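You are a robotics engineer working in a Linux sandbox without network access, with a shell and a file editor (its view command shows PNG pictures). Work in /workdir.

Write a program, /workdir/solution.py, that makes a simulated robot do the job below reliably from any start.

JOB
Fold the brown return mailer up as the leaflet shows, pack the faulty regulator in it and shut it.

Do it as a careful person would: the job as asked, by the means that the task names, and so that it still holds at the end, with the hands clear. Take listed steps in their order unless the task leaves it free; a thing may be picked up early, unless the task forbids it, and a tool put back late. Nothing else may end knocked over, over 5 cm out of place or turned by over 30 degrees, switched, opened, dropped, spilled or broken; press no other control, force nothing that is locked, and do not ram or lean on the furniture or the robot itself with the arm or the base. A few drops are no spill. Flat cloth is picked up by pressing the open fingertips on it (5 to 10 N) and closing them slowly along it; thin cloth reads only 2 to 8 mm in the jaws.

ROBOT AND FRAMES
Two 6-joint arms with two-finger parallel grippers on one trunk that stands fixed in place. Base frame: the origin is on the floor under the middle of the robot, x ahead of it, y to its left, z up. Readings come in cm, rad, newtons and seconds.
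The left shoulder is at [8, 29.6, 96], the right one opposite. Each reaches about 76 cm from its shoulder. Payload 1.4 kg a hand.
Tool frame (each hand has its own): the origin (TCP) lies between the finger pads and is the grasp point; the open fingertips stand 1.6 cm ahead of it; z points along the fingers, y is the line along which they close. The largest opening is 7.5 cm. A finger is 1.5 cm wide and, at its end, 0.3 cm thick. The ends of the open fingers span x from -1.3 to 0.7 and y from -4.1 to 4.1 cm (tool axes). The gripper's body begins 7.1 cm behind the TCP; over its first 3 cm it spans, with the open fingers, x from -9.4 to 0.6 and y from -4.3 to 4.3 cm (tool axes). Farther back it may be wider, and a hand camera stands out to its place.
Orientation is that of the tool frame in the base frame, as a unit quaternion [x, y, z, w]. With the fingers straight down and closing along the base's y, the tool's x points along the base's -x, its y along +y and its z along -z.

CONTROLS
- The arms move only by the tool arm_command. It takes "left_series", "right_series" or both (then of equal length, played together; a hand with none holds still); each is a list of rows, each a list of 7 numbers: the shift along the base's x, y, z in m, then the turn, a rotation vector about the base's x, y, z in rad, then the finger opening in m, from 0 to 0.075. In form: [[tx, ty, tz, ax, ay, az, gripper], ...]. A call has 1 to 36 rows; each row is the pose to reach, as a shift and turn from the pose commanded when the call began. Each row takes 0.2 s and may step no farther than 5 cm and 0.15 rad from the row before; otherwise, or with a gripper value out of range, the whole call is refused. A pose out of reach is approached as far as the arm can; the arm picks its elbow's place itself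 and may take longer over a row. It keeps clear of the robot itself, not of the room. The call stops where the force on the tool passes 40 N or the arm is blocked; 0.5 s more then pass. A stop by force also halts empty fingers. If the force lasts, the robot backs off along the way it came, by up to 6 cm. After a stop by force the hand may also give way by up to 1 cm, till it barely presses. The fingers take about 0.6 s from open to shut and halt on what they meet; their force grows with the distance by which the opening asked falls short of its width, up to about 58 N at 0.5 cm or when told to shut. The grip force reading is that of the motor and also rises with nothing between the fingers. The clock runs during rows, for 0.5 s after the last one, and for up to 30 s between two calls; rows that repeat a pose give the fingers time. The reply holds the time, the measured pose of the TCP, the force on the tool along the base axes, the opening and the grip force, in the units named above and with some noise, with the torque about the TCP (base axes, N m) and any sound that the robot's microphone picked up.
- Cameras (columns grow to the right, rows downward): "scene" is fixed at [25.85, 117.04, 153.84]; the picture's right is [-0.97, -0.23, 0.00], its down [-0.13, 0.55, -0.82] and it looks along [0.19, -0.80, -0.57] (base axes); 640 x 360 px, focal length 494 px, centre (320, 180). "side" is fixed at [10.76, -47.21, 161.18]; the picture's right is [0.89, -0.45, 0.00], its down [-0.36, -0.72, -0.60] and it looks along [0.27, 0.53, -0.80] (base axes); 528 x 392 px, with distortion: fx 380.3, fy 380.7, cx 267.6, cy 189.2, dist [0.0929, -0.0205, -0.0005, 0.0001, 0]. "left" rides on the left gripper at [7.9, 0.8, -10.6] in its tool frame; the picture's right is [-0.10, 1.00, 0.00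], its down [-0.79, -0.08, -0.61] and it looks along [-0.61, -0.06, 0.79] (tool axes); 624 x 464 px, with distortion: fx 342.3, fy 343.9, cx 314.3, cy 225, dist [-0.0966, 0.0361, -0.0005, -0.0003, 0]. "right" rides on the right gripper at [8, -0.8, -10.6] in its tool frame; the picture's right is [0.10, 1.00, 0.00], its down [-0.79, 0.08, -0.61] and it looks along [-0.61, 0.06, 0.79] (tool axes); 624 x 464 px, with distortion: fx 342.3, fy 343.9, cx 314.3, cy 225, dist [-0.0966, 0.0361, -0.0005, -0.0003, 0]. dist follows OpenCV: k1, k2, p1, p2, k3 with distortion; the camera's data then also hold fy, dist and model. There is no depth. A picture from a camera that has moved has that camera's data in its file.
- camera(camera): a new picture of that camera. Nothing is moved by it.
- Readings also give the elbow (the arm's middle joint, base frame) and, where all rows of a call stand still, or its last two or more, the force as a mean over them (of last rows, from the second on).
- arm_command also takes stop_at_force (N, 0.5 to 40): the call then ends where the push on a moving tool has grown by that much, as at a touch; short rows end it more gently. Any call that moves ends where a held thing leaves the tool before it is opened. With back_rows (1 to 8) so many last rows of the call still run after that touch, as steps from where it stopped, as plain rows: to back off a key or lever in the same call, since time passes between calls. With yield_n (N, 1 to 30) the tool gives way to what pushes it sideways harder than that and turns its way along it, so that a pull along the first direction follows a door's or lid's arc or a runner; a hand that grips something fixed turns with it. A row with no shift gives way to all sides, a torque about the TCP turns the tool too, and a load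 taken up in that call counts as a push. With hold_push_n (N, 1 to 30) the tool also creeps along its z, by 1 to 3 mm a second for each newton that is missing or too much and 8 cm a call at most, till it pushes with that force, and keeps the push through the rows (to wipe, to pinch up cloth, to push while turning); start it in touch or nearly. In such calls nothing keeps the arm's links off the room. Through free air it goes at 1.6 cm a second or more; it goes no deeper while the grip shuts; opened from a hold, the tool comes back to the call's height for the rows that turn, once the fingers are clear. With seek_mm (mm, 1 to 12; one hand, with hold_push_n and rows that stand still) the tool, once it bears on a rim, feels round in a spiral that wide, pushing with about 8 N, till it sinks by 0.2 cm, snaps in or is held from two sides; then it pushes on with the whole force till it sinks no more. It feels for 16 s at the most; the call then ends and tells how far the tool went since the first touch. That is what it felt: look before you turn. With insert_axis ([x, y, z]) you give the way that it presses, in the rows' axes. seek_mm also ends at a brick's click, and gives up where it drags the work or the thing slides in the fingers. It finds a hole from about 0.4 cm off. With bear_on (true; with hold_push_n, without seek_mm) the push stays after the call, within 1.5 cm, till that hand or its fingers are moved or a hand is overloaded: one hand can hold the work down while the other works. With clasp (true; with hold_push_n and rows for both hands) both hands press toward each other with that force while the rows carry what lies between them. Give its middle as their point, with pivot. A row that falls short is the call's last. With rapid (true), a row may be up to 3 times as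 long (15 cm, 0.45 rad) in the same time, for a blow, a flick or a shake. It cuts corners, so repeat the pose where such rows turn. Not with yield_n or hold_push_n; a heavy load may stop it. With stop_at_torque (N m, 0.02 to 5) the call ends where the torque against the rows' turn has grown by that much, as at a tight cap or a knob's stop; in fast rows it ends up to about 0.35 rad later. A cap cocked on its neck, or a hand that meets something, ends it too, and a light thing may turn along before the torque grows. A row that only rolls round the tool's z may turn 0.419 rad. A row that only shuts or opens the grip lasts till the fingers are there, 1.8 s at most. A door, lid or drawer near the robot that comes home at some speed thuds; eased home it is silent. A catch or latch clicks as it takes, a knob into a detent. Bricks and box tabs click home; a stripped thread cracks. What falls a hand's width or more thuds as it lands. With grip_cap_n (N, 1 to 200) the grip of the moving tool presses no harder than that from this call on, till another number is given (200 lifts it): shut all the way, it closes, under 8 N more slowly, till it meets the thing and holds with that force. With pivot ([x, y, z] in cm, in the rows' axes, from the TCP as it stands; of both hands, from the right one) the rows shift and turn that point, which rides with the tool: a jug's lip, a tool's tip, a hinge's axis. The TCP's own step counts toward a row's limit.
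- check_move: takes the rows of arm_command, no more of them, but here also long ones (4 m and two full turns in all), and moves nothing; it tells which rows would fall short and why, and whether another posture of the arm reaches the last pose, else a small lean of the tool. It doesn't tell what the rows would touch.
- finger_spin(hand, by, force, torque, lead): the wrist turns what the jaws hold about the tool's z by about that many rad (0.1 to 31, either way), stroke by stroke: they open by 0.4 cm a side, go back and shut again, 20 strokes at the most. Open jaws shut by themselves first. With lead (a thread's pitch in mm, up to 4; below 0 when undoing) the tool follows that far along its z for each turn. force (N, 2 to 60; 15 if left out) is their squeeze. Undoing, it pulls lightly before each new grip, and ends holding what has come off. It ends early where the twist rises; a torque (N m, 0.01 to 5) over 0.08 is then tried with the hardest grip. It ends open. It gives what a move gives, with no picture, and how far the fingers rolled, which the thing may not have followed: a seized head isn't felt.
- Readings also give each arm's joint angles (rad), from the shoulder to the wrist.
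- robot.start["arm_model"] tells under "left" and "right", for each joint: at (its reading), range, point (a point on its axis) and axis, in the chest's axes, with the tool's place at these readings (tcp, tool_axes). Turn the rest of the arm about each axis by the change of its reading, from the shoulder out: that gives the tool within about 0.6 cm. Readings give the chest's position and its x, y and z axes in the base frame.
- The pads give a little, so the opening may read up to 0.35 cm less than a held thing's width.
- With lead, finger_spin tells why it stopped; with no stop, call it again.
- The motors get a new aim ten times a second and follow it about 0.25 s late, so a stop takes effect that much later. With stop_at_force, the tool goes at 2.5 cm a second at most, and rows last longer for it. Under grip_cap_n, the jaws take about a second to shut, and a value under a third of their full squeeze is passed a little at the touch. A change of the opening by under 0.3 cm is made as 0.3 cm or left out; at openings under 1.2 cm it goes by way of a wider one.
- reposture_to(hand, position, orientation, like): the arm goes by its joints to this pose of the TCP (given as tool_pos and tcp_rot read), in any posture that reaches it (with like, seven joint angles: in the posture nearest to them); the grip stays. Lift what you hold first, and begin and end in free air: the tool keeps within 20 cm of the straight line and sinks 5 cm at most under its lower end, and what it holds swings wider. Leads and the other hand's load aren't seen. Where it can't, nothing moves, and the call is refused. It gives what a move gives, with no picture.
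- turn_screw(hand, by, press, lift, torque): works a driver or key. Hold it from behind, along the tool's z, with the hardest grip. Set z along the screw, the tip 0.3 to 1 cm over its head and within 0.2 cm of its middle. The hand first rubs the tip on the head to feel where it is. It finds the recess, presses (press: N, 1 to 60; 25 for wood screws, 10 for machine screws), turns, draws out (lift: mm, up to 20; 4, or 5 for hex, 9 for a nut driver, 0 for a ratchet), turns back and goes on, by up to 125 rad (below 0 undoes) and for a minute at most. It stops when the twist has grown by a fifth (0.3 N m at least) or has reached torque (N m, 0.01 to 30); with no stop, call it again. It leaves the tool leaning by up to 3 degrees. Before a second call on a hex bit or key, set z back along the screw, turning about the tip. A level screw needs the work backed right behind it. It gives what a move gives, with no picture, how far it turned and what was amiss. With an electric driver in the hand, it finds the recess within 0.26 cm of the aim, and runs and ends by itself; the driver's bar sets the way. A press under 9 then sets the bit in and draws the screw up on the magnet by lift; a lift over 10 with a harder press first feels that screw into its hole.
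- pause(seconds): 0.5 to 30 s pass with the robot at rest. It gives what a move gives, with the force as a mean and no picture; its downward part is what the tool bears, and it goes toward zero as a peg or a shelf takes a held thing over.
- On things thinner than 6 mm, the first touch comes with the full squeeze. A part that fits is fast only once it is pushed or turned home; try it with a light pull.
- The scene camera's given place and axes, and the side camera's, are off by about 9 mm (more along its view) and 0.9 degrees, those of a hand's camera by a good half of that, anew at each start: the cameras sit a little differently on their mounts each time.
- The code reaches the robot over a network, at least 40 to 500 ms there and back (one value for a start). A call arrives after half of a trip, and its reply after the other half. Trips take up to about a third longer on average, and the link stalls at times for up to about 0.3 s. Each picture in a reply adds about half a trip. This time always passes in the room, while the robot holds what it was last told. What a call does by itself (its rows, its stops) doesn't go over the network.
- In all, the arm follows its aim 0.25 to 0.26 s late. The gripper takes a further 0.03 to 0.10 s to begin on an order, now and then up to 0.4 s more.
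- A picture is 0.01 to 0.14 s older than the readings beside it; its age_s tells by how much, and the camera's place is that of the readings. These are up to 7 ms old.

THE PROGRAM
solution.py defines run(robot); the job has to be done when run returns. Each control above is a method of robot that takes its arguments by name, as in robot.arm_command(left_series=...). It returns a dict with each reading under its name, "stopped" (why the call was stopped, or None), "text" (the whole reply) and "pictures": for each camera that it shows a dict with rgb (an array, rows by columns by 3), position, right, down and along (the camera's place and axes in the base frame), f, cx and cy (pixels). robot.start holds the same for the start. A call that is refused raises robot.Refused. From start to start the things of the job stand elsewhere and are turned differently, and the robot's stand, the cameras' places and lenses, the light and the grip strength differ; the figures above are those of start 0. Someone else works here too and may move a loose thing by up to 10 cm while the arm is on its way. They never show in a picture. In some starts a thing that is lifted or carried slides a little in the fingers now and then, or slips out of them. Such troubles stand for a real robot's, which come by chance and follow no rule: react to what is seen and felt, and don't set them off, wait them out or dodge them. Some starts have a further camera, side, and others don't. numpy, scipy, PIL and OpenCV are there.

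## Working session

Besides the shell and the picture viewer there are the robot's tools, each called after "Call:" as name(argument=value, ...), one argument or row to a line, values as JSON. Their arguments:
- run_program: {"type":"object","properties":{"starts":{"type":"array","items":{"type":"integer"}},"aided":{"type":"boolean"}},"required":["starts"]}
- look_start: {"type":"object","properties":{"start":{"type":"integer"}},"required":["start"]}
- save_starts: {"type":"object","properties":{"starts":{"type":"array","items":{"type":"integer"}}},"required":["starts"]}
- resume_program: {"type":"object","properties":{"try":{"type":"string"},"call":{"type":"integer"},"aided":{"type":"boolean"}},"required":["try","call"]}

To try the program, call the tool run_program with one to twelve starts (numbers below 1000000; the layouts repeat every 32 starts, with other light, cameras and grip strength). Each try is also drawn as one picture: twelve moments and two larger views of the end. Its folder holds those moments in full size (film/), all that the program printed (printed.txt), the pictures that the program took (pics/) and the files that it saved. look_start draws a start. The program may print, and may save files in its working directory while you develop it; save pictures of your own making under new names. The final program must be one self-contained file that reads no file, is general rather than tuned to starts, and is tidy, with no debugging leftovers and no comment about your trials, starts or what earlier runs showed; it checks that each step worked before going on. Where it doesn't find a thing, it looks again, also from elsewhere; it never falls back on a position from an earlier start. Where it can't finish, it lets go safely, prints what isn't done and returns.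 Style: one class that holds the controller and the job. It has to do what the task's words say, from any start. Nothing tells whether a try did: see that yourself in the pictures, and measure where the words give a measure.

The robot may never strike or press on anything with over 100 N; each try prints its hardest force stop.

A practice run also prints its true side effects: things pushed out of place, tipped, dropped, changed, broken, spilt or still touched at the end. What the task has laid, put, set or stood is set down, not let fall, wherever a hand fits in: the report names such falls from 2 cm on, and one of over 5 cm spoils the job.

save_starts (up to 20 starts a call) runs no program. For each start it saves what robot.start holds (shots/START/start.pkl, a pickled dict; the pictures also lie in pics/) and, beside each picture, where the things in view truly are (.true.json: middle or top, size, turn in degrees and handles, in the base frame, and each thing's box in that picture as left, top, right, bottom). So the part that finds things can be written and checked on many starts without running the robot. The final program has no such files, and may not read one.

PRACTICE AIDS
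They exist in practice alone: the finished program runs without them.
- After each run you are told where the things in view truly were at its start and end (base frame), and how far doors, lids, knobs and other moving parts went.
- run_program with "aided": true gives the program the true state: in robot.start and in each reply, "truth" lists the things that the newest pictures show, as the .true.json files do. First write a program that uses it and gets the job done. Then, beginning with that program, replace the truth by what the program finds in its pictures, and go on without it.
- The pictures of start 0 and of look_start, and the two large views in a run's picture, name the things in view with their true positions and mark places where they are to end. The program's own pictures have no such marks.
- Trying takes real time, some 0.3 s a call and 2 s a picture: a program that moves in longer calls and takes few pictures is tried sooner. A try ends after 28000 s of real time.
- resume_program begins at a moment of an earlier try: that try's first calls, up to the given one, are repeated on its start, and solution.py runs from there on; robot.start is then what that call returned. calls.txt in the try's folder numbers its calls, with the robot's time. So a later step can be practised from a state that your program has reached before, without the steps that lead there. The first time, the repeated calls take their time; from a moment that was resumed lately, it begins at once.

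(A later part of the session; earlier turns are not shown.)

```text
truly, parts that move: brown return mailer lid turns from 90 (shut) to 0 (open) degrees: -0 at the start, -0 to -0 on the way, -0 at the end; brown return mailer tuck flap turns from 90 (shut) to 0 (open) degrees: -0 at the start, -0 to -0 on the way, -0 at the end; brown return mailer left lid wing turns from 90 (shut) to 0 (open) degrees: 0 at the start, 0 to 0 on the way, 0 at the end; brown return mailer back wall turns from 90 (shut) to 0 (open) degrees: -0 at the start, -0 to -0 on the way, -0 at the end; brown return mailer right lid wing turns from 90 (shut) to 0 (open) degrees: 0 at the start, 0 to 0 on the way, 0 at the end; brown return mailer left back ear turns from 90 (shut) to 0 (open) degrees: 0 at the start, 0 to 0 on the way, 0 at the end; brown return mailer right back ear turns from 90 (shut) to 0 (open) degrees: 0 at the start, 0 to 0 on the way, 0 at the end; brown return mailer left outer wall turns from 90 (shut) to 0 (open) degrees: -0 at the start, -0 to -0 on the way, -0 at the end
1 1   start [50.5 14.5 62. ] 0.7773165008592828
Traceback (most recent call last):
  File "solution.py", line 1788, in run
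    try: c.do_job()
         ~~~~~~~~^^
  File "solution.py", line 889, in do_job
    self.achieve('finding the blank and the regulator', self.survey)
    ~~~~~~~~~~~~^^^^^^^^^^^^^^^^^^^^^^^^^^^^^^^^^^^^^^^^^^^^^^^^^^^^
  File "solution.py", line 1780, in achieve
    Job.achieve(self,task,work,done,**creases)
    ~~~~~~~~~~~^^^^^^^^^^^^^^^^^^^^^^^^^^^^^^^
  File "solution.py", line 928, in achieve
    work()
    ~~~~^^
  File "solution.py", line 996, in survey
    self.find_mailer()
    ~~~~~~~~~~~~~~~~^^
  File "solution.py", line 1011, in find_mailer
    pic = self.look_from_afar(hand, vec(*place, TABLE + 2), 38)
  File "solution.py", line 824, in look_from_afar
    self.travel(hand, (*self.aim_for(hand, p[usable[0]], R[usable[0]], np.zeros(3), np.zeros(3)), 7.5))
    ~~~~~~~~~~~^^^^^^^^^^^^^^^^^^^^^^^^^^^^^^^^^^^^^^^^^^^^^^^^^^^^^^^^^^^^^^^^^^^^^^^^^^^^^^^^^^^^^^^^
  File "solution.py", line 483, in travel
    self.move(hand, *way, step=4.5, turn=0.14, **options)
    ~~~~~~~~~^^^^^^^^^^^^^^^^^^^^^^^^^^^^^^^^^^^^^^^^^^^^
  File "solution.py", line 460, in move
    self.go({hand: way}, **options)
    ~~~~~~~^^^^^^^^^^^^^^^^^^^^^^^^
  File "solution.py", line 441, in go
    self.call('arm_command', **call, **options)
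    ~~~~~~~~~^^^^^^^^^^^^^^^^^^^^^^^^^^^^^^^^^^
  File "solution.py", line 409, in call
    self.note(control, arguments)  # DEV
    ~~~~~~~~~^^^^^^^^^^^^^^^^^^^^
  File "solution.py", line 1750, in note
    self.log.append(dict(kind='pic' if kw else 'move',n=self.n,state=self.state(),stack=st[2:8],r={k:v for k,v in r.items() if k not in('pictures','arm_model')},**kw))
                                                                     ~~~~~~~~~~^^
  File "solution.py", line 1740, in state
    def state(self): return pickle.dumps({k:v for k,v in self.__dict__.items() if k not in('log','robot','reply','arm','truth')})
                            ~~~~~~~~~~~~^^^^^^^^^^^^^^^^^^^^^^^^^^^^^^^^^^^^^^^^^^^^^^^^^^^^^^^^^^^^^^^^^^^^^^^^^^^^^^^^^^^^^^^^^
_pickle.PicklingError: Can't pickle <class '<run_path>.Hitch'>: import of module '<run_path>' failed

start 70: the program crashed; ended at 3 s after 1 calls; force stops 0; side effects: none; picture: runs/099_start70/film.png
truly, at the start (base frame, cm): brown return mailer middle [41.0, 11.3, 74.1], turned -53.0 degrees; faulty regulator middle [44.3, -23.3, 76.0], turned 34.0 degrees; brown return mailer inside top [41.4, 11.6, 74.3], turned -53.0 degrees; brown return mailer left outer wall middle [33.7, 20.8, 74.1], turned to -0.0 degrees (shut 90.0, open 0.0); brown return mailer left wall top middle [31.9, 23.2, 74.1], turned to 0.0 degrees (shut 90.0, open 0.0); brown return mailer left front ear middle [27.6, 15.4, 74.1], turned to -0.0 degrees (shut 90.0, open 0.0); brown return mailer left back ear middle [40.6, 25.4, 74.1], turned to 0.0 degrees (shut 90.0, open 0.0); brown return mailer front wall middle [34.5, 6.3, 74.1], turned to 0.0 degrees (shut 90.0, open 0.0); brown return mailer left inner wall middle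 [30.1, 25.5, 74.1], turned to 0.0 degrees (shut 90.0, open 0.0); brown return mailer back wall middle [47.6, 16.4, 74.1], turned to -0.0 degrees (shut 90.0, open 0.0); brown return mailer left lid wing middle [48.0, 29.4, 74.1], turned to 0.0 degrees (shut 90.0, open 0.0); brown return mailer lid middle [54.1, 21.3, 74.1], turned to -0.0 degrees (shut 90.0, open 0.0); brown return mailer right outer wall middle [48.3, 1.8, 74.1], turned to -0.0 degrees (shut 90.0, open 0.0); brown return mailer right front ear middle [41.5, -2.8, 74.1], turned to -0.0 degrees (shut 90.0, open 0.0); brown return mailer right back ear middle [54.5, 7.2, 74.1], turned to 0.0 degrees (shut 90.0, open 0.0); brown return mailer right wall top middle [50.2, -0.6, 74.1], turned to 0.0 degrees (shut 90.0, open 0.0)
truly, at the end (base frame, cm): brown return mailer middle [41.0, 11.3, 74.1], turned -53.0 degrees; faulty regulator middle [44.3, -23.3, 76.0], turned 34.0 degrees; brown return mailer inside top [41.4, 11.6, 74.3], turned -53.0 degrees; brown return mailer left outer wall middle [33.7, 20.8, 74.1], turned to -0.0 degrees (shut 90.0, open 0.0); brown return mailer left wall top middle [31.9, 23.2, 74.1], turned to 0.0 degrees (shut 90.0, open 0.0); brown return mailer left back ear middle [40.6, 25.4, 74.1], turned to 0.0 degrees (shut 90.0, open 0.0); brown return mailer left front ear middle [27.6, 15.4, 74.1], turned to -0.0 degrees (shut 90.0, open 0.0); brown return mailer left inner wall middle [30.1, 25.5, 74.1], turned to 0.0 degrees (shut 90.0, open 0.0); brown return mailer back wall middle [47.6, 16.4, 74.1], turned to -0.0 degrees (shut 90.0, open 0.0); brown return mailer front wall middle [34.5, 6.3, 74.1], turned to 0.0 degrees (shut 90.0, open 0.0); brown return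 mailer left lid wing middle [48.0, 29.4, 74.1], turned to 0.0 degrees (shut 90.0, open 0.0); brown return mailer lid middle [54.1, 21.3, 74.1], turned to -0.0 degrees (shut 90.0, open 0.0); brown return mailer right outer wall middle [48.3, 1.8, 74.1], turned to -0.0 degrees (shut 90.0, open 0.0); brown return mailer right back ear middle [54.5, 7.2, 74.1], turned to 0.0 degrees (shut 90.0, open 0.0); brown return mailer right front ear middle [41.5, -2.8, 74.1], turned to -0.0 degrees (shut 90.0, open 0.0); brown return mailer right wall top middle [50.2, -0.6, 74.1], turned to 0.0 degrees (shut 90.0, open 0.0)
truly, parts that move: brown return mailer left outer wall turns from 90 (shut) to 0 (open) degrees: -0 at the start, -0 to -0 on the way, -0 at the end; brown return mailer left wall top turns from 90 (shut) to 0 (open) degrees: 0 at the start, 0 to 0 on the way, 0 at the end; brown return mailer left front ear turns from 90 (shut) to 0 (open) degrees: -0 at the start, -0 to -0 on the way, -0 at the end; brown return mailer left back ear turns from 90 (shut) to 0 (open) degrees: 0 at the start, 0 to 0 on the way, 0 at the end; brown return mailer front wall turns from 90 (shut) to 0 (open) degrees: 0 at the start, 0 to 0 on the way, 0 at the end; brown return mailer left inner wall turns from 90 (shut) to 0 (open) degrees: 0 at the start, 0 to 0 on the way, 0 at the end; brown return mailer back wall turns from 90 (shut) to 0 (open) degrees: -0 at the start, -0 to -0 on the way, -0 at the end; brown return mailer left lid wing turns from 90 (shut) to 0 (open) degrees: 0 at the start, 0 to 0 on the way, 0 at the end
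1 1   start [ 41.5  11.  -52. ] 0.8729956890238779
Traceback (most recent call last):
  File "solution.py", line 1788, in run
    try: c.do_job()
         ~~~~~~~~^^
  File "solution.py", line 889, in do_job
    self.achieve('finding the blank and the regulator', self.survey)
    ~~~~~~~~~~~~^^^^^^^^^^^^^^^^^^^^^^^^^^^^^^^^^^^^^^^^^^^^^^^^^^^^
  File "solution.py", line 1780, in achieve
    Job.achieve(self,task,work,done,**creases)
    ~~~~~~~~~~~^^^^^^^^^^^^^^^^^^^^^^^^^^^^^^^
  File "solution.py", line 928, in achieve
    work()
    ~~~~^^
  File "solution.py", line 996, in survey
    self.find_mailer()
    ~~~~~~~~~~~~~~~~^^
  File "solution.py", line 1011, in find_mailer
    pic = self.look_from_afar(hand, vec(*place, TABLE + 2), 38)
  File "solution.py", line 824, in look_from_afar
    self.travel(hand, (*self.aim_for(hand, p[usable[0]], R[usable[0]], np.zeros(3), np.zeros(3)), 7.5))
    ~~~~~~~~~~~^^^^^^^^^^^^^^^^^^^^^^^^^^^^^^^^^^^^^^^^^^^^^^^^^^^^^^^^^^^^^^^^^^^^^^^^^^^^^^^^^^^^^^^^
  File "solution.py", line 483, in travel
    self.move(hand, *way, step=4.5, turn=0.14, **options)
    ~~~~~~~~~^^^^^^^^^^^^^^^^^^^^^^^^^^^^^^^^^^^^^^^^^^^^
  File "solution.py", line 460, in move
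    self.go({hand: way}, **options)
    ~~~~~~~^^^^^^^^^^^^^^^^^^^^^^^^
  File "solution.py", line 441, in go
    self.call('arm_command', **call, **options)
    ~~~~~~~~~^^^^^^^^^^^^^^^^^^^^^^^^^^^^^^^^^^
  File "solution.py", line 409, in call
    self.note(control, arguments)  # DEV
    ~~~~~~~~~^^^^^^^^^^^^^^^^^^^^
  File "solution.py", line 1750, in note
    self.log.append(dict(kind='pic' if kw else 'move',n=self.n,state=self.state(),stack=st[2:8],r={k:v for k,v in r.items() if k not in('pictures','arm_model')},**kw))
                                                                     ~~~~~~~~~~^^
  File "solution.py", line 1740, in state
    def state(self): return pickle.dumps({k:v for k,v in self.__dict__.items() if k not in('log','robot','reply','arm','truth')})
                            ~~~~~~~~~~~~^^^^^^^^^^^^^^^^^^^^^^^^^^^^^^^^^^^^^^^^^^^^^^^^^^^^^^^^^^^^^^^^^^^^^^^^^^^^^^^^^^^^^^^^^
_pickle.PicklingError: Can't pickle <class '<run_path>.Hitch'>: import of module '<run_path>' failed

start 71: the program crashed; ended at 3 s after 1 calls; force stops 0; side effects: none; picture: runs/099_start71/film.png
truly, at the start (base frame, cm): brown return mailer middle [46.5, 20.9, 74.1], turned -17.0 degrees; faulty regulator middle [52.2, -13.7, 76.0], turned 155.0 degrees; brown return mailer inside top [46.7, 21.3, 74.3], turned -17.0 degrees; brown return mailer left outer wall middle [35.1, 24.5, 74.1], turned to -0.0 degrees (shut 90.0, open 0.0); brown return mailer left wall top middle [32.2, 25.4, 74.1], turned to -0.0 degrees (shut 90.0, open 0.0); brown return mailer left front ear middle [33.2, 16.6, 74.1], turned to -0.0 degrees (shut 90.0, open 0.0); brown return mailer left inner wall middle [29.4, 26.3, 74.1], turned to 0.0 degrees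 (shut 90.0, open 0.0); brown return mailer left back ear middle [38.1, 32.2, 74.1], turned to 0.0 degrees (shut 90.0, open 0.0); brown return mailer front wall middle [44.1, 13.0, 74.1], turned to 0.0 degrees (shut 90.0, open 0.0); brown return mailer back wall middle [49.0, 28.9, 74.1], turned to -0.0 degrees (shut 90.0, open 0.0); brown return mailer left lid wing middle [41.9, 39.8, 74.1], turned to 0.0 degrees (shut 90.0, open 0.0); brown return mailer lid middle [51.5, 36.6, 74.1], turned to -0.0 degrees (shut 90.0, open 0.0); brown return mailer right outer wall middle [58.0, 17.3, 74.1], turned to -0.0 degrees (shut 90.0, open 0.0); brown return mailer right front ear middle [55.0, 9.7, 74.1], turned to -0.0 degrees (shut 90.0, open 0.0); brown return mailer right back ear middle [59.9, 25.3, 74.1], turned to 0.0 degrees (shut 90.0, open 0.0); brown return mailer right wall top middle [60.8, 16.4, 74.1], turned to 0.0 degrees (shut 90.0, open 0.0)
truly, at the end (base frame, cm): brown return mailer middle [46.5, 20.9, 74.1], turned -17.0 degrees; faulty regulator middle [52.2, -13.7, 76.0], turned 155.0 degrees; brown return mailer inside top [46.7, 21.3, 74.3], turned -17.0 degrees; brown return mailer left outer wall middle [35.1, 24.5, 74.1], turned to -0.0 degrees (shut 90.0, open 0.0); brown return mailer left back ear middle [38.1, 32.2, 74.1], turned to 0.0 degrees (shut 90.0, open 0.0); brown return mailer left wall top middle [32.2, 25.4, 74.1], turned to -0.0 degrees (shut 90.0, open 0.0); brown return mailer left inner wall middle [29.4, 26.3, 74.1], turned to 0.0 degrees (shut 90.0, open 0.0); brown return mailer back wall middle [49.0, 28.9, 74.1], turned to -0.0 degrees (shut 90.0, open 0.0); brown return mailer left front ear middle [33.2, 16.6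, 74.1], turned to -0.0 degrees (shut 90.0, open 0.0); brown return mailer front wall middle [44.1, 13.0, 74.1], turned to 0.0 degrees (shut 90.0, open 0.0); brown return mailer left lid wing middle [41.9, 39.8, 74.1], turned to 0.0 degrees (shut 90.0, open 0.0); brown return mailer lid middle [51.5, 36.6, 74.1], turned to -0.0 degrees (shut 90.0, open 0.0); brown return mailer right outer wall middle [58.0, 17.3, 74.1], turned to -0.0 degrees (shut 90.0, open 0.0); brown return mailer right back ear middle [59.9, 25.3, 74.1], turned to 0.0 degrees (shut 90.0, open 0.0); brown return mailer right front ear middle [55.0, 9.7, 74.1], turned to -0.0 degrees (shut 90.0, open 0.0); brown return mailer right lid wing middle [61.2, 33.7, 74.1], turned to 0.0 degrees (shut 90.0, open 0.0)
truly, parts that move: brown return mailer left outer wall turns from 90 (shut) to 0 (open) degrees: -0 at the start, -0 to -0 on the way, -0 at the end; brown return mailer left wall top turns from 90 (shut) to 0 (open) degrees: -0 at the start, -0 to -0 on the way, -0 at the end; brown return mailer left front ear turns from 90 (shut) to 0 (open) degrees: -0 at the start, -0 to -0 on the way, -0 at the end; brown return mailer left inner wall turns from 90 (shut) to 0 (open) degrees: 0 at the start, 0 to 0 on the way, 0 at the end; brown return mailer left back ear turns from 90 (shut) to 0 (open) degrees: 0 at the start, 0 to 0 on the way, 0 at the end; brown return mailer front wall turns from 90 (shut) to 0 (open) degrees: 0 at the start, 0 to 0 on the way, 0 at the end; brown return mailer back wall turns from 90 (shut) to 0 (open) degrees: -0 at the start, -0 to -0 on the way, -0 at the end; brown return mailer left lid wing turns from 90 (shut) to 0 (open) degrees: 0 at the start, 0 to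 0 on the way, 0 at the end
1 1   start [ 47.  21. -18.] 0.7538761594028116
Traceback (most recent call last):
  File "solution.py", line 1788, in run
    try: c.do_job()
         ~~~~~~~~^^
  File "solution.py", line 889, in do_job
    self.achieve('finding the blank and the regulator', self.survey)
    ~~~~~~~~~~~~^^^^^^^^^^^^^^^^^^^^^^^^^^^^^^^^^^^^^^^^^^^^^^^^^^^^
  File "solution.py", line 1780, in achieve
    Job.achieve(self,task,work,done,**creases)
    ~~~~~~~~~~~^^^^^^^^^^^^^^^^^^^^^^^^^^^^^^^
  File "solution.py", line 928, in achieve
    work()
    ~~~~^^
  File "solution.py", line 996, in survey
    self.find_mailer()
    ~~~~~~~~~~~~~~~~^^
  File "solution.py", line 1011, in find_mailer
    pic = self.look_from_afar(hand, vec(*place, TABLE + 2), 38)
  File "solution.py", line 824, in look_from_afar
    self.travel(hand, (*self.aim_for(hand, p[usable[0]], R[usable[0]], np.zeros(3), np.zeros(3)), 7.5))
    ~~~~~~~~~~~^^^^^^^^^^^^^^^^^^^^^^^^^^^^^^^^^^^^^^^^^^^^^^^^^^^^^^^^^^^^^^^^^^^^^^^^^^^^^^^^^^^^^^^^
  File "solution.py", line 483, in travel
    self.move(hand, *way, step=4.5, turn=0.14, **options)
    ~~~~~~~~~^^^^^^^^^^^^^^^^^^^^^^^^^^^^^^^^^^^^^^^^^^^^
  File "solution.py", line 460, in move
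    self.go({hand: way}, **options)
    ~~~~~~~^^^^^^^^^^^^^^^^^^^^^^^^
  File "solution.py", line 441, in go
    self.call('arm_command', **call, **options)
    ~~~~~~~~~^^^^^^^^^^^^^^^^^^^^^^^^^^^^^^^^^^
  File "solution.py", line 409, in call
    self.note(control, arguments)  # DEV
    ~~~~~~~~~^^^^^^^^^^^^^^^^^^^^
  File "solution.py", line 1750, in note
    self.log.append(dict(kind='pic' if kw else 'move',n=self.n,state=self.state(),stack=st[2:8],r={k:v for k,v in r.items() if k not in('pictures','arm_model')},**kw))
                                                                     ~~~~~~~~~~^^
  File "solution.py", line 1740, in state
    def state(self): return pickle.dumps({k:v for k,v in self.__dict__.items() if k not in('log','robot','reply','arm','truth')})
                            ~~~~~~~~~~~~^^^^^^^^^^^^^^^^^^^^^^^^^^^^^^^^^^^^^^^^^^^^^^^^^^^^^^^^^^^^^^^^^^^^^^^^^^^^^^^^^^^^^^^^^
_pickle.PicklingError: Can't pickle <class '<run_path>.Hitch'>: import of module '<run_path>' failed

start 72: the program crashed; ended at 4 s after 1 calls; force stops 0; side effects: none; picture: runs/099_start72/film.png
truly, at the start (base frame, cm): brown return mailer middle [53.7, 15.4, 74.1], turned 26.0 degrees; faulty regulator middle [60.4, -29.6, 76.0], turned -99.0 degrees; brown return mailer inside top [53.5, 15.8, 74.3], turned 26.0 degrees; brown return mailer tuck flap middle [43.1, 37.2, 74.1], turned to -0.0 degrees (shut 90.0, open 0.0); brown return mailer lid middle [46.5, 30.2, 74.1], turned to -0.0 degrees (shut 90.0, open 0.0); brown return mailer left lid wing middle [37.3, 25.9, 74.1], turned to 0.0 degrees (shut 90.0, open 0.0); brown return mailer right lid wing middle [55.5, 34.8, 74.1], turned to 0.0 degrees (shut 90.0, open 0.0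); regulator tray middle [60.4, -29.2, 74.7], turned -99.0 degrees; brown return mailer back wall middle [50.1, 22.9, 74.1], turned to -0.0 degrees (shut 90.0, open 0.0); brown return mailer left back ear middle [39.8, 17.7, 74.1], turned to 0.0 degrees (shut 90.0, open 0.0)
truly, at the end (base frame, cm): brown return mailer middle [53.7, 15.4, 74.1], turned 26.0 degrees; faulty regulator middle [60.4, -29.6, 76.0], turned -99.0 degrees; brown return mailer inside top [53.5, 15.8, 74.3], turned 26.0 degrees; brown return mailer left back ear middle [39.8, 17.7, 74.1], turned to 0.0 degrees (shut 90.0, open 0.0); brown return mailer left lid wing middle [37.3, 25.9, 74.1], turned to 0.0 degrees (shut 90.0, open 0.0); brown return mailer back wall middle [50.1, 22.9, 74.1], turned to -0.0 degrees (shut 90.0, open 0.0); brown return mailer lid middle [46.5, 30.2, 74.1], turned to -0.0 degrees (shut 90.0, open 0.0); brown return mailer left outer wall middle [42.9, 10.2, 74.1], turned to -0.0 degrees (shut 90.0, open 0.0); brown return mailer left wall top middle [40.2, 8.9, 74.1], turned to -0.0 degrees (shut 90.0, open 0.0); brown return mailer tuck flap middle [43.1, 37.2, 74.1], turned to -0.0 degrees (shut 90.0, open 0.0); brown return mailer left inner wall middle [37.6, 7.6, 74.1], turned to -0.0 degrees (shut 90.0, open 0.0); brown return mailer right lid wing middle [55.5, 34.8, 74.1], turned to 0.0 degrees (shut 90.0, open 0.0); brown return mailer right back ear middle [60.4, 27.8, 74.1], turned to 0.0 degrees (shut 90.0, open 0.0); brown return mailer left front ear middle [47.0, 3.1, 74.1], turned to -0.0 degrees (shut 90.0, open 0.0); brown return mailer front wall middle [57.3, 8.0, 74.1], turned to 0.0 degrees (shut 90.0, open 0.0); brown return mailer right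 outer wall middle [64.5, 20.7, 74.1], turned to -0.0 degrees (shut 90.0, open 0.0)
truly, parts that move: brown return mailer tuck flap turns from 90 (shut) to 0 (open) degrees: -0 at the start, -0 to -0 on the way, -0 at the end; brown return mailer lid turns from 90 (shut) to 0 (open) degrees: -0 at the start, -0 to -0 on the way, -0 at the end; brown return mailer left lid wing turns from 90 (shut) to 0 (open) degrees: 0 at the start, 0 to 0 on the way, 0 at the end; brown return mailer right lid wing turns from 90 (shut) to 0 (open) degrees: 0 at the start, 0 to 0 on the way, 0 at the end; brown return mailer back wall turns from 90 (shut) to 0 (open) degrees: -0 at the start, -0 to -0 on the way, -0 at the end; brown return mailer left back ear turns from 90 (shut) to 0 (open) degrees: 0 at the start, 0 to 0 on the way, 0 at the end; brown return mailer left outer wall turns from 90 (shut) to 0 (open) degrees: -0 at the start, -0 to -0 on the way, -0 at the end; brown return mailer left wall top turns from 90 (shut) to 0 (open) degrees: -0 at the start, -0 to -0 on the way, -0 at the end
1 1   start [54.5 17.  26. ] 0.6330635849099223
Traceback (most recent call last):
  File "solution.py", line 1788, in run
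    try: c.do_job()
         ~~~~~~~~^^
  File "solution.py", line 889, in do_job
    self.achieve('finding the blank and the regulator', self.survey)
    ~~~~~~~~~~~~^^^^^^^^^^^^^^^^^^^^^^^^^^^^^^^^^^^^^^^^^^^^^^^^^^^^
  File "solution.py", line 1780, in achieve
    Job.achieve(self,task,work,done,**creases)
    ~~~~~~~~~~~^^^^^^^^^^^^^^^^^^^^^^^^^^^^^^^
  File "solution.py", line 928, in achieve
    work()
    ~~~~^^
  File "solution.py", line 996, in survey
    self.find_mailer()
    ~~~~~~~~~~~~~~~~^^
  File "solution.py", line 1011, in find_mailer
    pic = self.look_from_afar(hand, vec(*place, TABLE + 2), 38)
  File "solution.py", line 824, in look_from_afar
    self.travel(hand, (*self.aim_for(hand, p[usable[0]], R[usable[0]], np.zeros(3), np.zeros(3)), 7.5))
    ~~~~~~~~~~~^^^^^^^^^^^^^^^^^^^^^^^^^^^^^^^^^^^^^^^^^^^^^^^^^^^^^^^^^^^^^^^^^^^^^^^^^^^^^^^^^^^^^^^^
  File "solution.py", line 483, in travel
    self.move(hand, *way, step=4.5, turn=0.14, **options)
    ~~~~~~~~~^^^^^^^^^^^^^^^^^^^^^^^^^^^^^^^^^^^^^^^^^^^^
  File "solution.py", line 460, in move
    self.go({hand: way}, **options)
    ~~~~~~~^^^^^^^^^^^^^^^^^^^^^^^^
  File "solution.py", line 441, in go
    self.call('arm_command', **call, **options)
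    ~~~~~~~~~^^^^^^^^^^^^^^^^^^^^^^^^^^^^^^^^^^
  File "solution.py", line 409, in call
    self.note(control, arguments)  # DEV
    ~~~~~~~~~^^^^^^^^^^^^^^^^^^^^
  File "solution.py", line 1750, in note
    self.log.append(dict(kind='pic' if kw else 'move',n=self.n,state=self.state(),stack=st[2:8],r={k:v for k,v in r.items() if k not in('pictures','arm_model')},**kw))
                                                                     ~~~~~~~~~~^^
  File "solution.py", line 1740, in state
    def state(self): return pickle.dumps({k:v for k,v in self.__dict__.items() if k not in('log','robot','reply','arm','truth')})
                            ~~~~~~~~~~~~^^^^^^^^^^^^^^^^^^^^^^^^^^^^^^^^^^^^^^^^^^^^^^^^^^^^^^^^^^^^^^^^^^^^^^^^^^^^^^^^^^^^^^^^^
_pickle.PicklingError: Can't pickle <class '<run_path>.Hitch'>: import of module '<run_path>' failed

start 73: the program crashed; ended at 5 s after 1 calls; force stops 0; side effects: none; picture: runs/099_start73/film.png
truly, at the start (base frame, cm): brown return mailer middle [48.3, 3.3, 74.1], turned -52.0 degrees; faulty regulator middle [40.3, -33.1, 76.0], turned -159.0 degrees; brown return mailer inside top [48.6, 3.5, 74.3], turned -52.0 degrees; regulator tray middle [40.7, -33.0, 74.7], turned -159.0 degrees; brown return mailer right front ear middle [48.9, -10.8, 74.1], turned to -0.0 degrees (shut 90.0, open 0.0); brown return mailer front wall middle [41.8, -1.8, 74.1], turned to 0.0 degrees (shut 90.0, open 0.0); brown return mailer right outer wall middle [55.7, -6.1, 74.1], turned to -0.0 degrees (shut 90.0, open 0.0); brown return mailer right wall top middle [57.5, -8.5, 74.1], turned to 0.0 degrees (shut 90.0, open 0.0); brown return mailer right inner wall middle [59.4, -10.8, 74.1], turned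 to 0.0 degrees (shut 90.0, open 0.0); brown return mailer left front ear middle [34.8, 7.2, 74.1], turned to -0.0 degrees (shut 90.0, open 0.0); brown return mailer left inner wall middle [37.2, 17.4, 74.1], turned to 0.0 degrees (shut 90.0, open 0.0); brown return mailer left lid wing middle [55.0, 21.5, 74.1], turned to 0.0 degrees (shut 90.0, open 0.0); brown return mailer left back ear middle [47.6, 17.4, 74.1], turned to 0.0 degrees (shut 90.0, open 0.0); brown return mailer left wall top middle [39.0, 15.1, 74.1], turned to 0.0 degrees (shut 90.0, open 0.0); brown return mailer left outer wall middle [40.8, 12.7, 74.1], turned to -0.0 degrees (shut 90.0, open 0.0); brown return mailer right back ear middle [61.8, -0.6, 74.1], turned to 0.0 degrees (shut 90.0, open 0.0)
truly, at the end (base frame, cm): brown return mailer middle [48.3, 3.3, 74.1], turned -52.0 degrees; faulty regulator middle [40.3, -33.1, 76.0], turned -159.0 degrees; brown return mailer inside top [48.6, 3.5, 74.3], turned -52.0 degrees; brown return mailer left outer wall middle [40.8, 12.7, 74.1], turned to -0.0 degrees (shut 90.0, open 0.0); brown return mailer left wall top middle [39.0, 15.1, 74.1], turned to 0.0 degrees (shut 90.0, open 0.0); regulator tray middle [40.7, -33.0, 74.7], turned -159.0 degrees; brown return mailer left back ear middle [47.6, 17.4, 74.1], turned to 0.0 degrees (shut 90.0, open 0.0); brown return mailer left inner wall middle [37.2, 17.4, 74.1], turned to 0.0 degrees (shut 90.0, open 0.0); brown return mailer left front ear middle [34.8, 7.2, 74.1], turned to -0.0 degrees (shut 90.0, open 0.0); brown return mailer back wall middle [54.8, 8.4, 74.1], turned to -0.0 degrees (shut 90.0, open 0.0); brown return mailer right front ear middle [48.9, -10.8, 74.1], turned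 to -0.0 degrees (shut 90.0, open 0.0); brown return mailer front wall middle [41.8, -1.8, 74.1], turned to 0.0 degrees (shut 90.0, open 0.0); brown return mailer left lid wing middle [55.0, 21.5, 74.1], turned to 0.0 degrees (shut 90.0, open 0.0); brown return mailer lid middle [61.2, 13.5, 74.1], turned to -0.0 degrees (shut 90.0, open 0.0); brown return mailer right outer wall middle [55.7, -6.1, 74.1], turned to -0.0 degrees (shut 90.0, open 0.0); brown return mailer right back ear middle [61.8, -0.6, 74.1], turned to 0.0 degrees (shut 90.0, open 0.0)
truly, parts that move: brown return mailer right front ear turns from 90 (shut) to 0 (open) degrees: -0 at the start, -0 to -0 on the way, -0 at the end; brown return mailer front wall turns from 90 (shut) to 0 (open) degrees: 0 at the start, 0 to 0 on the way, 0 at the end; brown return mailer right outer wall turns from 90 (shut) to 0 (open) degrees: -0 at the start, -0 to -0 on the way, -0 at the end; brown return mailer right wall top turns from 90 (shut) to 0 (open) degrees: 0 at the start, 0 to 0 on the way, 0 at the end; brown return mailer right inner wall turns from 90 (shut) to 0 (open) degrees: 0 at the start, 0 to 0 on the way, 0 at the end; brown return mailer left front ear turns from 90 (shut) to 0 (open) degrees: -0 at the start, -0 to -0 on the way, -0 at the end; brown return mailer left inner wall turns from 90 (shut) to 0 (open) degrees: 0 at the start, 0 to 0 on the way, 0 at the end; brown return mailer left lid wing turns from 90 (shut) to 0 (open) degrees: 0 at the start, 0 to 0 on the way, 0 at the end
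1 1   start [ 50.   4. -52.] 0.7572157011480531
Traceback (most recent call last):
  File "solution.py", line 1788, in run
    try: c.do_job()
         ~~~~~~~~^^
  File "solution.py", line 889, in do_job
    self.achieve('finding the blank and the regulator', self.survey)
    ~~~~~~~~~~~~^^^^^^^^^^^^^^^^^^^^^^^^^^^^^^^^^^^^^^^^^^^^^^^^^^^^
  File "solution.py", line 1780, in achieve
    Job.achieve(self,task,work,done,**creases)
    ~~~~~~~~~~~^^^^^^^^^^^^^^^^^^^^^^^^^^^^^^^
  File "solution.py", line 928, in achieve
    work()
    ~~~~^^
  File "solution.py", line 996, in survey
    self.find_mailer()
    ~~~~~~~~~~~~~~~~^^
  File "solution.py", line 1011, in find_mailer
    pic = self.look_from_afar(hand, vec(*place, TABLE + 2), 38)
  File "solution.py", line 824, in look_from_afar
    self.travel(hand, (*self.aim_for(hand, p[usable[0]], R[usable[0]], np.zeros(3), np.zeros(3)), 7.5))
    ~~~~~~~~~~~^^^^^^^^^^^^^^^^^^^^^^^^^^^^^^^^^^^^^^^^^^^^^^^^^^^^^^^^^^^^^^^^^^^^^^^^^^^^^^^^^^^^^^^^
  File "solution.py", line 483, in travel
    self.move(hand, *way, step=4.5, turn=0.14, **options)
    ~~~~~~~~~^^^^^^^^^^^^^^^^^^^^^^^^^^^^^^^^^^^^^^^^^^^^
  File "solution.py", line 460, in move
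    self.go({hand: way}, **options)
    ~~~~~~~^^^^^^^^^^^^^^^^^^^^^^^^
  File "solution.py", line 441, in go
    self.call('arm_command', **call, **options)
    ~~~~~~~~~^^^^^^^^^^^^^^^^^^^^^^^^^^^^^^^^^^
  File "solution.py", line 409, in call
    self.note(control, arguments)  # DEV
    ~~~~~~~~~^^^^^^^^^^^^^^^^^^^^
  File "solution.py", line 1750, in note
    self.log.append(dict(kind='pic' if kw else 'move',n=self.n,state=self.state(),stack=st[2:8],r={k:v for k,v in r.items() if k not in('pictures','arm_model')},**kw))
                                                                     ~~~~~~~~~~^^
  File "solution.py", line 1740, in state
    def state(self): return pickle.dumps({k:v for k,v in self.__dict__.items() if k not in('log','robot','reply','arm','truth')})
                            ~~~~~~~~~~~~^^^^^^^^^^^^^^^^^^^^^^^^^^^^^^^^^^^^^^^^^^^^^^^^^^^^^^^^^^^^^^^^^^^^^^^^^^^^^^^^^^^^^^^^^
_pickle.PicklingError: Can't pickle <class '<run_path>.Hitch'>: import of module '<run_path>' failed

start 74: the program crashed; ended at 3 s after 1 calls; force stops 0; side effects: none; picture: runs/099_start74/film.png
truly, at the start (base frame, cm): brown return mailer middle [33.7, 23.0, 74.1], turned -105.0 degrees; faulty regulator middle [50.1, -14.2, 76.0], turned 149.0 degrees; brown return mailer inside top [34.1, 22.9, 74.3], turned -105.0 degrees; brown return mailer front wall middle [25.7, 25.1, 74.1], turned to 0.0 degrees (shut 90.0, open 0.0); brown return mailer left front ear middle [28.7, 36.1, 74.1], turned to -0.0 degrees (shut 90.0, open 0.0); brown return mailer left outer wall middle [36.7, 34.6, 74.1], turned to -0.0 degrees (shut 90.0, open 0.0); brown return mailer left wall top middle [37.5, 37.5, 74.1], turned to 0.0 degrees (shut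 90.0, open 0.0); brown return mailer right front ear middle [22.9, 13.9, 74.1], turned to -0.0 degrees (shut 90.0, open 0.0); brown return mailer left inner wall middle [38.2, 40.3, 74.1], turned to 0.0 degrees (shut 90.0, open 0.0); brown return mailer back wall middle [41.7, 20.8, 74.1], turned to -0.0 degrees (shut 90.0, open 0.0); brown return mailer right outer wall middle [30.6, 11.4, 74.1], turned to -0.0 degrees (shut 90.0, open 0.0); brown return mailer left back ear middle [44.5, 32.0, 74.1], turned to 0.0 degrees (shut 90.0, open 0.0); brown return mailer right wall top middle [29.9, 8.5, 74.1], turned to 0.0 degrees (shut 90.0, open 0.0); brown return mailer right back ear middle [38.7, 9.8, 74.1], turned to 0.0 degrees (shut 90.0, open 0.0); brown return mailer right inner wall middle [29.1, 5.6, 74.1], turned to 0.0 degrees (shut 90.0, open 0.0); regulator tray middle [50.4, -14.4, 74.7], turned 149.0 degrees
truly, at the end (base frame, cm): brown return mailer middle [33.7, 23.0, 74.1], turned -105.0 degrees; faulty regulator middle [50.1, -14.2, 76.0], turned 149.0 degrees; brown return mailer inside top [34.1, 22.9, 74.3], turned -105.0 degrees; brown return mailer front wall middle [25.7, 25.1, 74.1], turned to 0.0 degrees (shut 90.0, open 0.0); brown return mailer right front ear middle [22.9, 13.9, 74.1], turned to -0.0 degrees (shut 90.0, open 0.0); brown return mailer left front ear middle [28.7, 36.1, 74.1], turned to -0.0 degrees (shut 90.0, open 0.0); brown return mailer right outer wall middle [30.6, 11.4, 74.1], turned to -0.0 degrees (shut 90.0, open 0.0); brown return mailer left outer wall middle [36.7, 34.6, 74.1], turned to -0.0 degrees (shut 90.0, open 0.0); brown return mailer back wall middle [41.7, 20.8, 74.1], turned to -0.0 degrees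 (shut 90.0, open 0.0); brown return mailer right wall top middle [29.9, 8.5, 74.1], turned to 0.0 degrees (shut 90.0, open 0.0); brown return mailer left wall top middle [37.5, 37.5, 74.1], turned to 0.0 degrees (shut 90.0, open 0.0); brown return mailer right back ear middle [38.7, 9.8, 74.1], turned to 0.0 degrees (shut 90.0, open 0.0); brown return mailer left back ear middle [44.5, 32.0, 74.1], turned to 0.0 degrees (shut 90.0, open 0.0); brown return mailer right inner wall middle [29.1, 5.6, 74.1], turned to 0.0 degrees (shut 90.0, open 0.0); brown return mailer left inner wall middle [38.2, 40.3, 74.1], turned to 0.0 degrees (shut 90.0, open 0.0); brown return mailer lid middle [49.6, 18.8, 74.1], turned to -0.0 degrees (shut 90.0, open 0.0)
truly, parts that move: brown return mailer front wall turns from 90 (shut) to 0 (open) degrees: 0 at the start, 0 to 0 on the way, 0 at the end; brown return mailer left front ear turns from 90 (shut) to 0 (open) degrees: -0 at the start, -0 to -0 on the way, -0 at the end; brown return mailer left outer wall turns from 90 (shut) to 0 (open) degrees: -0 at the start, -0 to -0 on the way, -0 at the end; brown return mailer left wall top turns from 90 (shut) to 0 (open) degrees: 0 at the start, 0 to 0 on the way, 0 at the end; brown return mailer right front ear turns from 90 (shut) to 0 (open) degrees: -0 at the start, -0 to -0 on the way, -0 at the end; brown return mailer left inner wall turns from 90 (shut) to 0 (open) degrees: 0 at the start, 0 to 0 on the way, 0 at the end; brown return mailer back wall turns from 90 (shut) to 0 (open) degrees: -0 at the start, -0 to -0 on the way, -0 at the end; brown return mailer right outer wall turns from 90 (shut) to 0 (open) degrees: -0 at the start, -0 to -0 on the way, -0 at the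 end
1 1   start [  33.5    23.5  -106.01] 0.7443866944897954
Traceback (most recent call last):
  File "solution.py", line 1788, in run
    try: c.do_job()
         ~~~~~~~~^^
  File "solution.py", line 889, in do_job
    self.achieve('finding the blank and the regulator', self.survey)
    ~~~~~~~~~~~~^^^^^^^^^^^^^^^^^^^^^^^^^^^^^^^^^^^^^^^^^^^^^^^^^^^^
  File "solution.py", line 1780, in achieve
    Job.achieve(self,task,work,done,**creases)
    ~~~~~~~~~~~^^^^^^^^^^^^^^^^^^^^^^^^^^^^^^^
  File "solution.py", line 928, in achieve
    work()
    ~~~~^^
  File "solution.py", line 996, in survey
    self.find_mailer()
    ~~~~~~~~~~~~~~~~^^
  File "solution.py", line 1011, in find_mailer
    pic = self.look_from_afar(hand, vec(*place, TABLE + 2), 38)
  File "solution.py", line 824, in look_from_afar
    self.travel(hand, (*self.aim_for(hand, p[usable[0]], R[usable[0]], np.zeros(3), np.zeros(3)), 7.5))
    ~~~~~~~~~~~^^^^^^^^^^^^^^^^^^^^^^^^^^^^^^^^^^^^^^^^^^^^^^^^^^^^^^^^^^^^^^^^^^^^^^^^^^^^^^^^^^^^^^^^
  File "solution.py", line 483, in travel
    self.move(hand, *way, step=4.5, turn=0.14, **options)
    ~~~~~~~~~^^^^^^^^^^^^^^^^^^^^^^^^^^^^^^^^^^^^^^^^^^^^
  File "solution.py", line 460, in move
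    self.go({hand: way}, **options)
    ~~~~~~~^^^^^^^^^^^^^^^^^^^^^^^^
  File "solution.py", line 441, in go
    self.call('arm_command', **call, **options)
    ~~~~~~~~~^^^^^^^^^^^^^^^^^^^^^^^^^^^^^^^^^^
  File "solution.py", line 409, in call
    self.note(control, arguments)  # DEV
    ~~~~~~~~~^^^^^^^^^^^^^^^^^^^^
  File "solution.py", line 1750, in note
    self.log.append(dict(kind='pic' if kw else 'move',n=self.n,state=self.state(),stack=st[2:8],r={k:v for k,v in r.items() if k not in('pictures','arm_model')},**kw))
                                                                     ~~~~~~~~~~^^
  File "solution.py", line 1740, in state
    def state(self): return pickle.dumps({k:v for k,v in self.__dict__.items() if k not in('log','robot','reply','arm','truth')})
                            ~~~~~~~~~~~~^^^^^^^^^^^^^^^^^^^^^^^^^^^^^^^^^^^^^^^^^^^^^^^^^^^^^^^^^^^^^^^^^^^^^^^^^^^^^^^^^^^^^^^^^
_pickle.PicklingError: Can't pickle <class '<run_path>.Hitch'>: import of module '<run_path>' failed

start 75: the program crashed; ended at 4 s after 1 calls; force stops 0; side effects: none; picture: runs/099_start75/film.png
truly, at the start (base frame, cm): brown return mailer middle [45.9, 22.5, 74.1], turned -142.0 degrees; faulty regulator middle [48.7, -15.6, 76.0], turned 88.0 degrees; brown return mailer inside top [46.1, 22.2, 74.3], turned -142.0 degrees; brown return mailer right front ear middle [31.8, 22.0, 74.1], turned to -0.0 degrees (shut 90.0, open 0.0); brown return mailer right outer wall middle [36.3, 15.2, 74.1], turned to -0.0 degrees (shut 90.0, open 0.0); brown return mailer right wall top middle [34.0, 13.4, 74.1], turned to 0.0 degrees (shut 90.0, open 0.0); brown return mailer front wall middle [40.8, 29.1, 74.1], turned to 0.0 degrees (shut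 90.0, open 0.0); brown return mailer right inner wall middle [31.7, 11.6, 74.1], turned to 0.0 degrees (shut 90.0, open 0.0); brown return mailer right back ear middle [41.8, 9.1, 74.1], turned to 0.0 degrees (shut 90.0, open 0.0); brown return mailer back wall middle [50.9, 16.0, 74.1], turned to -0.0 degrees (shut 90.0, open 0.0); brown return mailer left front ear middle [50.0, 36.0, 74.1], turned to -0.0 degrees (shut 90.0, open 0.0); brown return mailer left outer wall middle [55.4, 29.9, 74.1], turned to -0.0 degrees (shut 90.0, open 0.0); brown return mailer right lid wing middle [47.9, 3.2, 74.1], turned to 0.0 degrees (shut 90.0, open 0.0); brown return mailer left wall top middle [57.7, 31.7, 74.1], turned to 0.0 degrees (shut 90.0, open 0.0); brown return mailer lid middle [55.9, 9.5, 74.1], turned to -0.0 degrees (shut 90.0, open 0.0); regulator tray middle [48.7, -16.0, 74.7], turned 88.0 degrees
truly, at the end (base frame, cm): brown return mailer middle [45.9, 22.5, 74.1], turned -142.0 degrees; faulty regulator middle [48.7, -15.6, 76.0], turned 88.0 degrees; brown return mailer inside top [46.1, 22.2, 74.3], turned -142.0 degrees; brown return mailer right front ear middle [31.8, 22.0, 74.1], turned to -0.0 degrees (shut 90.0, open 0.0); brown return mailer right outer wall middle [36.3, 15.2, 74.1], turned to -0.0 degrees (shut 90.0, open 0.0); brown return mailer front wall middle [40.8, 29.1, 74.1], turned to 0.0 degrees (shut 90.0, open 0.0); brown return mailer right wall top middle [34.0, 13.4, 74.1], turned to 0.0 degrees (shut 90.0, open 0.0); brown return mailer right inner wall middle [31.7, 11.6, 74.1], turned to 0.0 degrees (shut 90.0, open 0.0); brown return mailer right back ear middle [41.8, 9.1, 74.1], turned to 0.0 degrees (shut 90.0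, open 0.0); brown return mailer back wall middle [50.9, 16.0, 74.1], turned to -0.0 degrees (shut 90.0, open 0.0); brown return mailer left front ear middle [50.0, 36.0, 74.1], turned to -0.0 degrees (shut 90.0, open 0.0); brown return mailer left outer wall middle [55.4, 29.9, 74.1], turned to -0.0 degrees (shut 90.0, open 0.0); brown return mailer right lid wing middle [47.9, 3.2, 74.1], turned to 0.0 degrees (shut 90.0, open 0.0); brown return mailer lid middle [55.9, 9.5, 74.1], turned to -0.0 degrees (shut 90.0, open 0.0); brown return mailer left back ear middle [59.9, 23.1, 74.1], turned to 0.0 degrees (shut 90.0, open 0.0); brown return mailer left wall top middle [57.7, 31.7, 74.1], turned to 0.0 degrees (shut 90.0, open 0.0)
truly, parts that move: brown return mailer right front ear turns from 90 (shut) to 0 (open) degrees: -0 at the start, -0 to -0 on the way, -0 at the end; brown return mailer right outer wall turns from 90 (shut) to 0 (open) degrees: -0 at the start, -0 to -0 on the way, -0 at the end; brown return mailer right wall top turns from 90 (shut) to 0 (open) degrees: 0 at the start, 0 to 0 on the way, 0 at the end; brown return mailer front wall turns from 90 (shut) to 0 (open) degrees: 0 at the start, 0 to 0 on the way, 0 at the end; brown return mailer right inner wall turns from 90 (shut) to 0 (open) degrees: 0 at the start, 0 to 0 on the way, 0 at the end; brown return mailer right back ear turns from 90 (shut) to 0 (open) degrees: 0 at the start, 0 to 0 on the way, 0 at the end; brown return mailer back wall turns from 90 (shut) to 0 (open) degrees: -0 at the start, -0 to -0 on the way, -0 at the end; brown return mailer left front ear turns from 90 (shut) to 0 (open) degrees: -0 at the start, -0 to -0 on the way, -0 at the end
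1 1   start [  47.     22.   -142.01] 0.8294516219713978
Traceback (most recent call last):
  File "solution.py", line 1788, in run
    try: c.do_job()
         ~~~~~~~~^^
  File "solution.py", line 889, in do_job
    self.achieve('finding the blank and the regulator', self.survey)
    ~~~~~~~~~~~~^^^^^^^^^^^^^^^^^^^^^^^^^^^^^^^^^^^^^^^^^^^^^^^^^^^^
  File "solution.py", line 1780, in achieve
    Job.achieve(self,task,work,done,**creases)
    ~~~~~~~~~~~^^^^^^^^^^^^^^^^^^^^^^^^^^^^^^^
  File "solution.py", line 928, in achieve
    work()
    ~~~~^^
  File "solution.py", line 996, in survey
    self.find_mailer()
    ~~~~~~~~~~~~~~~~^^
  File "solution.py", line 1011, in find_mailer
    pic = self.look_from_afar(hand, vec(*place, TABLE + 2), 38)
  File "solution.py", line 824, in look_from_afar
    self.travel(hand, (*self.aim_for(hand, p[usable[0]], R[usable[0]], np.zeros(3), np.zeros(3)), 7.5))
    ~~~~~~~~~~~^^^^^^^^^^^^^^^^^^^^^^^^^^^^^^^^^^^^^^^^^^^^^^^^^^^^^^^^^^^^^^^^^^^^^^^^^^^^^^^^^^^^^^^^
  File "solution.py", line 483, in travel
    self.move(hand, *way, step=4.5, turn=0.14, **options)
    ~~~~~~~~~^^^^^^^^^^^^^^^^^^^^^^^^^^^^^^^^^^^^^^^^^^^^
  File "solution.py", line 460, in move
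    self.go({hand: way}, **options)
    ~~~~~~~^^^^^^^^^^^^^^^^^^^^^^^^
  File "solution.py", line 441, in go
    self.call('arm_command', **call, **options)
    ~~~~~~~~~^^^^^^^^^^^^^^^^^^^^^^^^^^^^^^^^^^
  File "solution.py", line 409, in call
    self.note(control, arguments)  # DEV
    ~~~~~~~~~^^^^^^^^^^^^^^^^^^^^
  File "solution.py", line 1750, in note
    self.log.append(dict(kind='pic' if kw else 'move',n=self.n,state=self.state(),stack=st[2:8],r={k:v for k,v in r.items() if k not in('pictures','arm_model')},**kw))
                                                                     ~~~~~~~~~~^^
  File "solution.py", line 1740, in state
    def state(self): return pickle.dumps({k:v for k,v in self.__dict__.items() if k not in('log','robot','reply','arm','truth')})
                            ~~~~~~~~~~~~^^^^^^^^^^^^^^^^^^^^^^^^^^^^^^^^^^^^^^^^^^^^^^^^^^^^^^^^^^^^^^^^^^^^^^^^^^^^^^^^^^^^^^^^^
_pickle.PicklingError: Can't pickle <class '<run_path>.Hitch'>: import of module '<run_path>' failed

start 76: the program crashed; ended at 3 s after 1 calls; force stops 0; side effects: none; picture: runs/099_start76/film.png
truly, at the start (base frame, cm): brown return mailer middle [49.6, 24.8, 74.1], turned -58.0 degrees; faulty regulator middle [53.1, -13.1, 76.0], turned 22.0 degrees; brown return mailer inside top [49.9, 25.0, 74.3], turned -58.0 degrees; brown return mailer left front ear middle [36.6, 30.3, 74.1], turned to -0.0 degrees (shut 90.0, open 0.0); brown return mailer front wall middle [42.5, 20.5, 74.1], turned to 0.0 degrees (shut 90.0, open 0.0); brown return mailer left outer wall middle [43.3, 35.0, 74.1], turned to -0.0 degrees (shut 90.0, open 0.0); brown return mailer left wall top middle [41.7, 37.6, 74.1], turned to 0.0 degrees (shut 90.0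, open 0.0); brown return mailer left inner wall middle [40.2, 40.1, 74.1], turned to 0.0 degrees (shut 90.0, open 0.0); brown return mailer left back ear middle [50.5, 38.9, 74.1], turned to 0.0 degrees (shut 90.0, open 0.0); brown return mailer right front ear middle [48.6, 10.8, 74.1], turned to -0.0 degrees (shut 90.0, open 0.0); brown return mailer back wall middle [56.6, 29.2, 74.1], turned to -0.0 degrees (shut 90.0, open 0.0); regulator tray middle [52.7, -13.2, 74.7], turned 22.0 degrees; brown return mailer right outer wall middle [55.9, 14.6, 74.1], turned to -0.0 degrees (shut 90.0, open 0.0); brown return mailer right wall top middle [57.4, 12.1, 74.1], turned to 0.0 degrees (shut 90.0, open 0.0); brown return mailer left lid wing middle [58.3, 42.1, 74.1], turned to 0.0 degrees (shut 90.0, open 0.0); brown return mailer right back ear middle [62.5, 19.4, 74.1], turned to 0.0 degrees (shut 90.0, open 0.0)
truly, at the end (base frame, cm): brown return mailer middle [49.6, 24.8, 74.1], turned -58.0 degrees; faulty regulator middle [53.1, -13.1, 76.0], turned 22.0 degrees; brown return mailer inside top [49.9, 25.0, 74.3], turned -58.0 degrees; brown return mailer left front ear middle [36.6, 30.3, 74.1], turned to -0.0 degrees (shut 90.0, open 0.0); brown return mailer left outer wall middle [43.3, 35.0, 74.1], turned to -0.0 degrees (shut 90.0, open 0.0); brown return mailer left wall top middle [41.7, 37.6, 74.1], turned to 0.0 degrees (shut 90.0, open 0.0); brown return mailer front wall middle [42.5, 20.5, 74.1], turned to 0.0 degrees (shut 90.0, open 0.0); brown return mailer left inner wall middle [40.2, 40.1, 74.1], turned to 0.0 degrees (shut 90.0, open 0.0); brown return mailer left back ear middle [50.5, 38.9, 74.1], turned to 0.0 degrees (shut 90.0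, open 0.0); brown return mailer back wall middle [56.6, 29.2, 74.1], turned to -0.0 degrees (shut 90.0, open 0.0); brown return mailer right front ear middle [48.6, 10.8, 74.1], turned to -0.0 degrees (shut 90.0, open 0.0); brown return mailer right outer wall middle [55.9, 14.6, 74.1], turned to -0.0 degrees (shut 90.0, open 0.0); brown return mailer left lid wing middle [58.3, 42.1, 74.1], turned to 0.0 degrees (shut 90.0, open 0.0); brown return mailer lid middle [63.6, 33.5, 74.1], turned to -0.0 degrees (shut 90.0, open 0.0); brown return mailer right back ear middle [62.5, 19.4, 74.1], turned to 0.0 degrees (shut 90.0, open 0.0); brown return mailer right wall top middle [57.4, 12.1, 74.1], turned to 0.0 degrees (shut 90.0, open 0.0)
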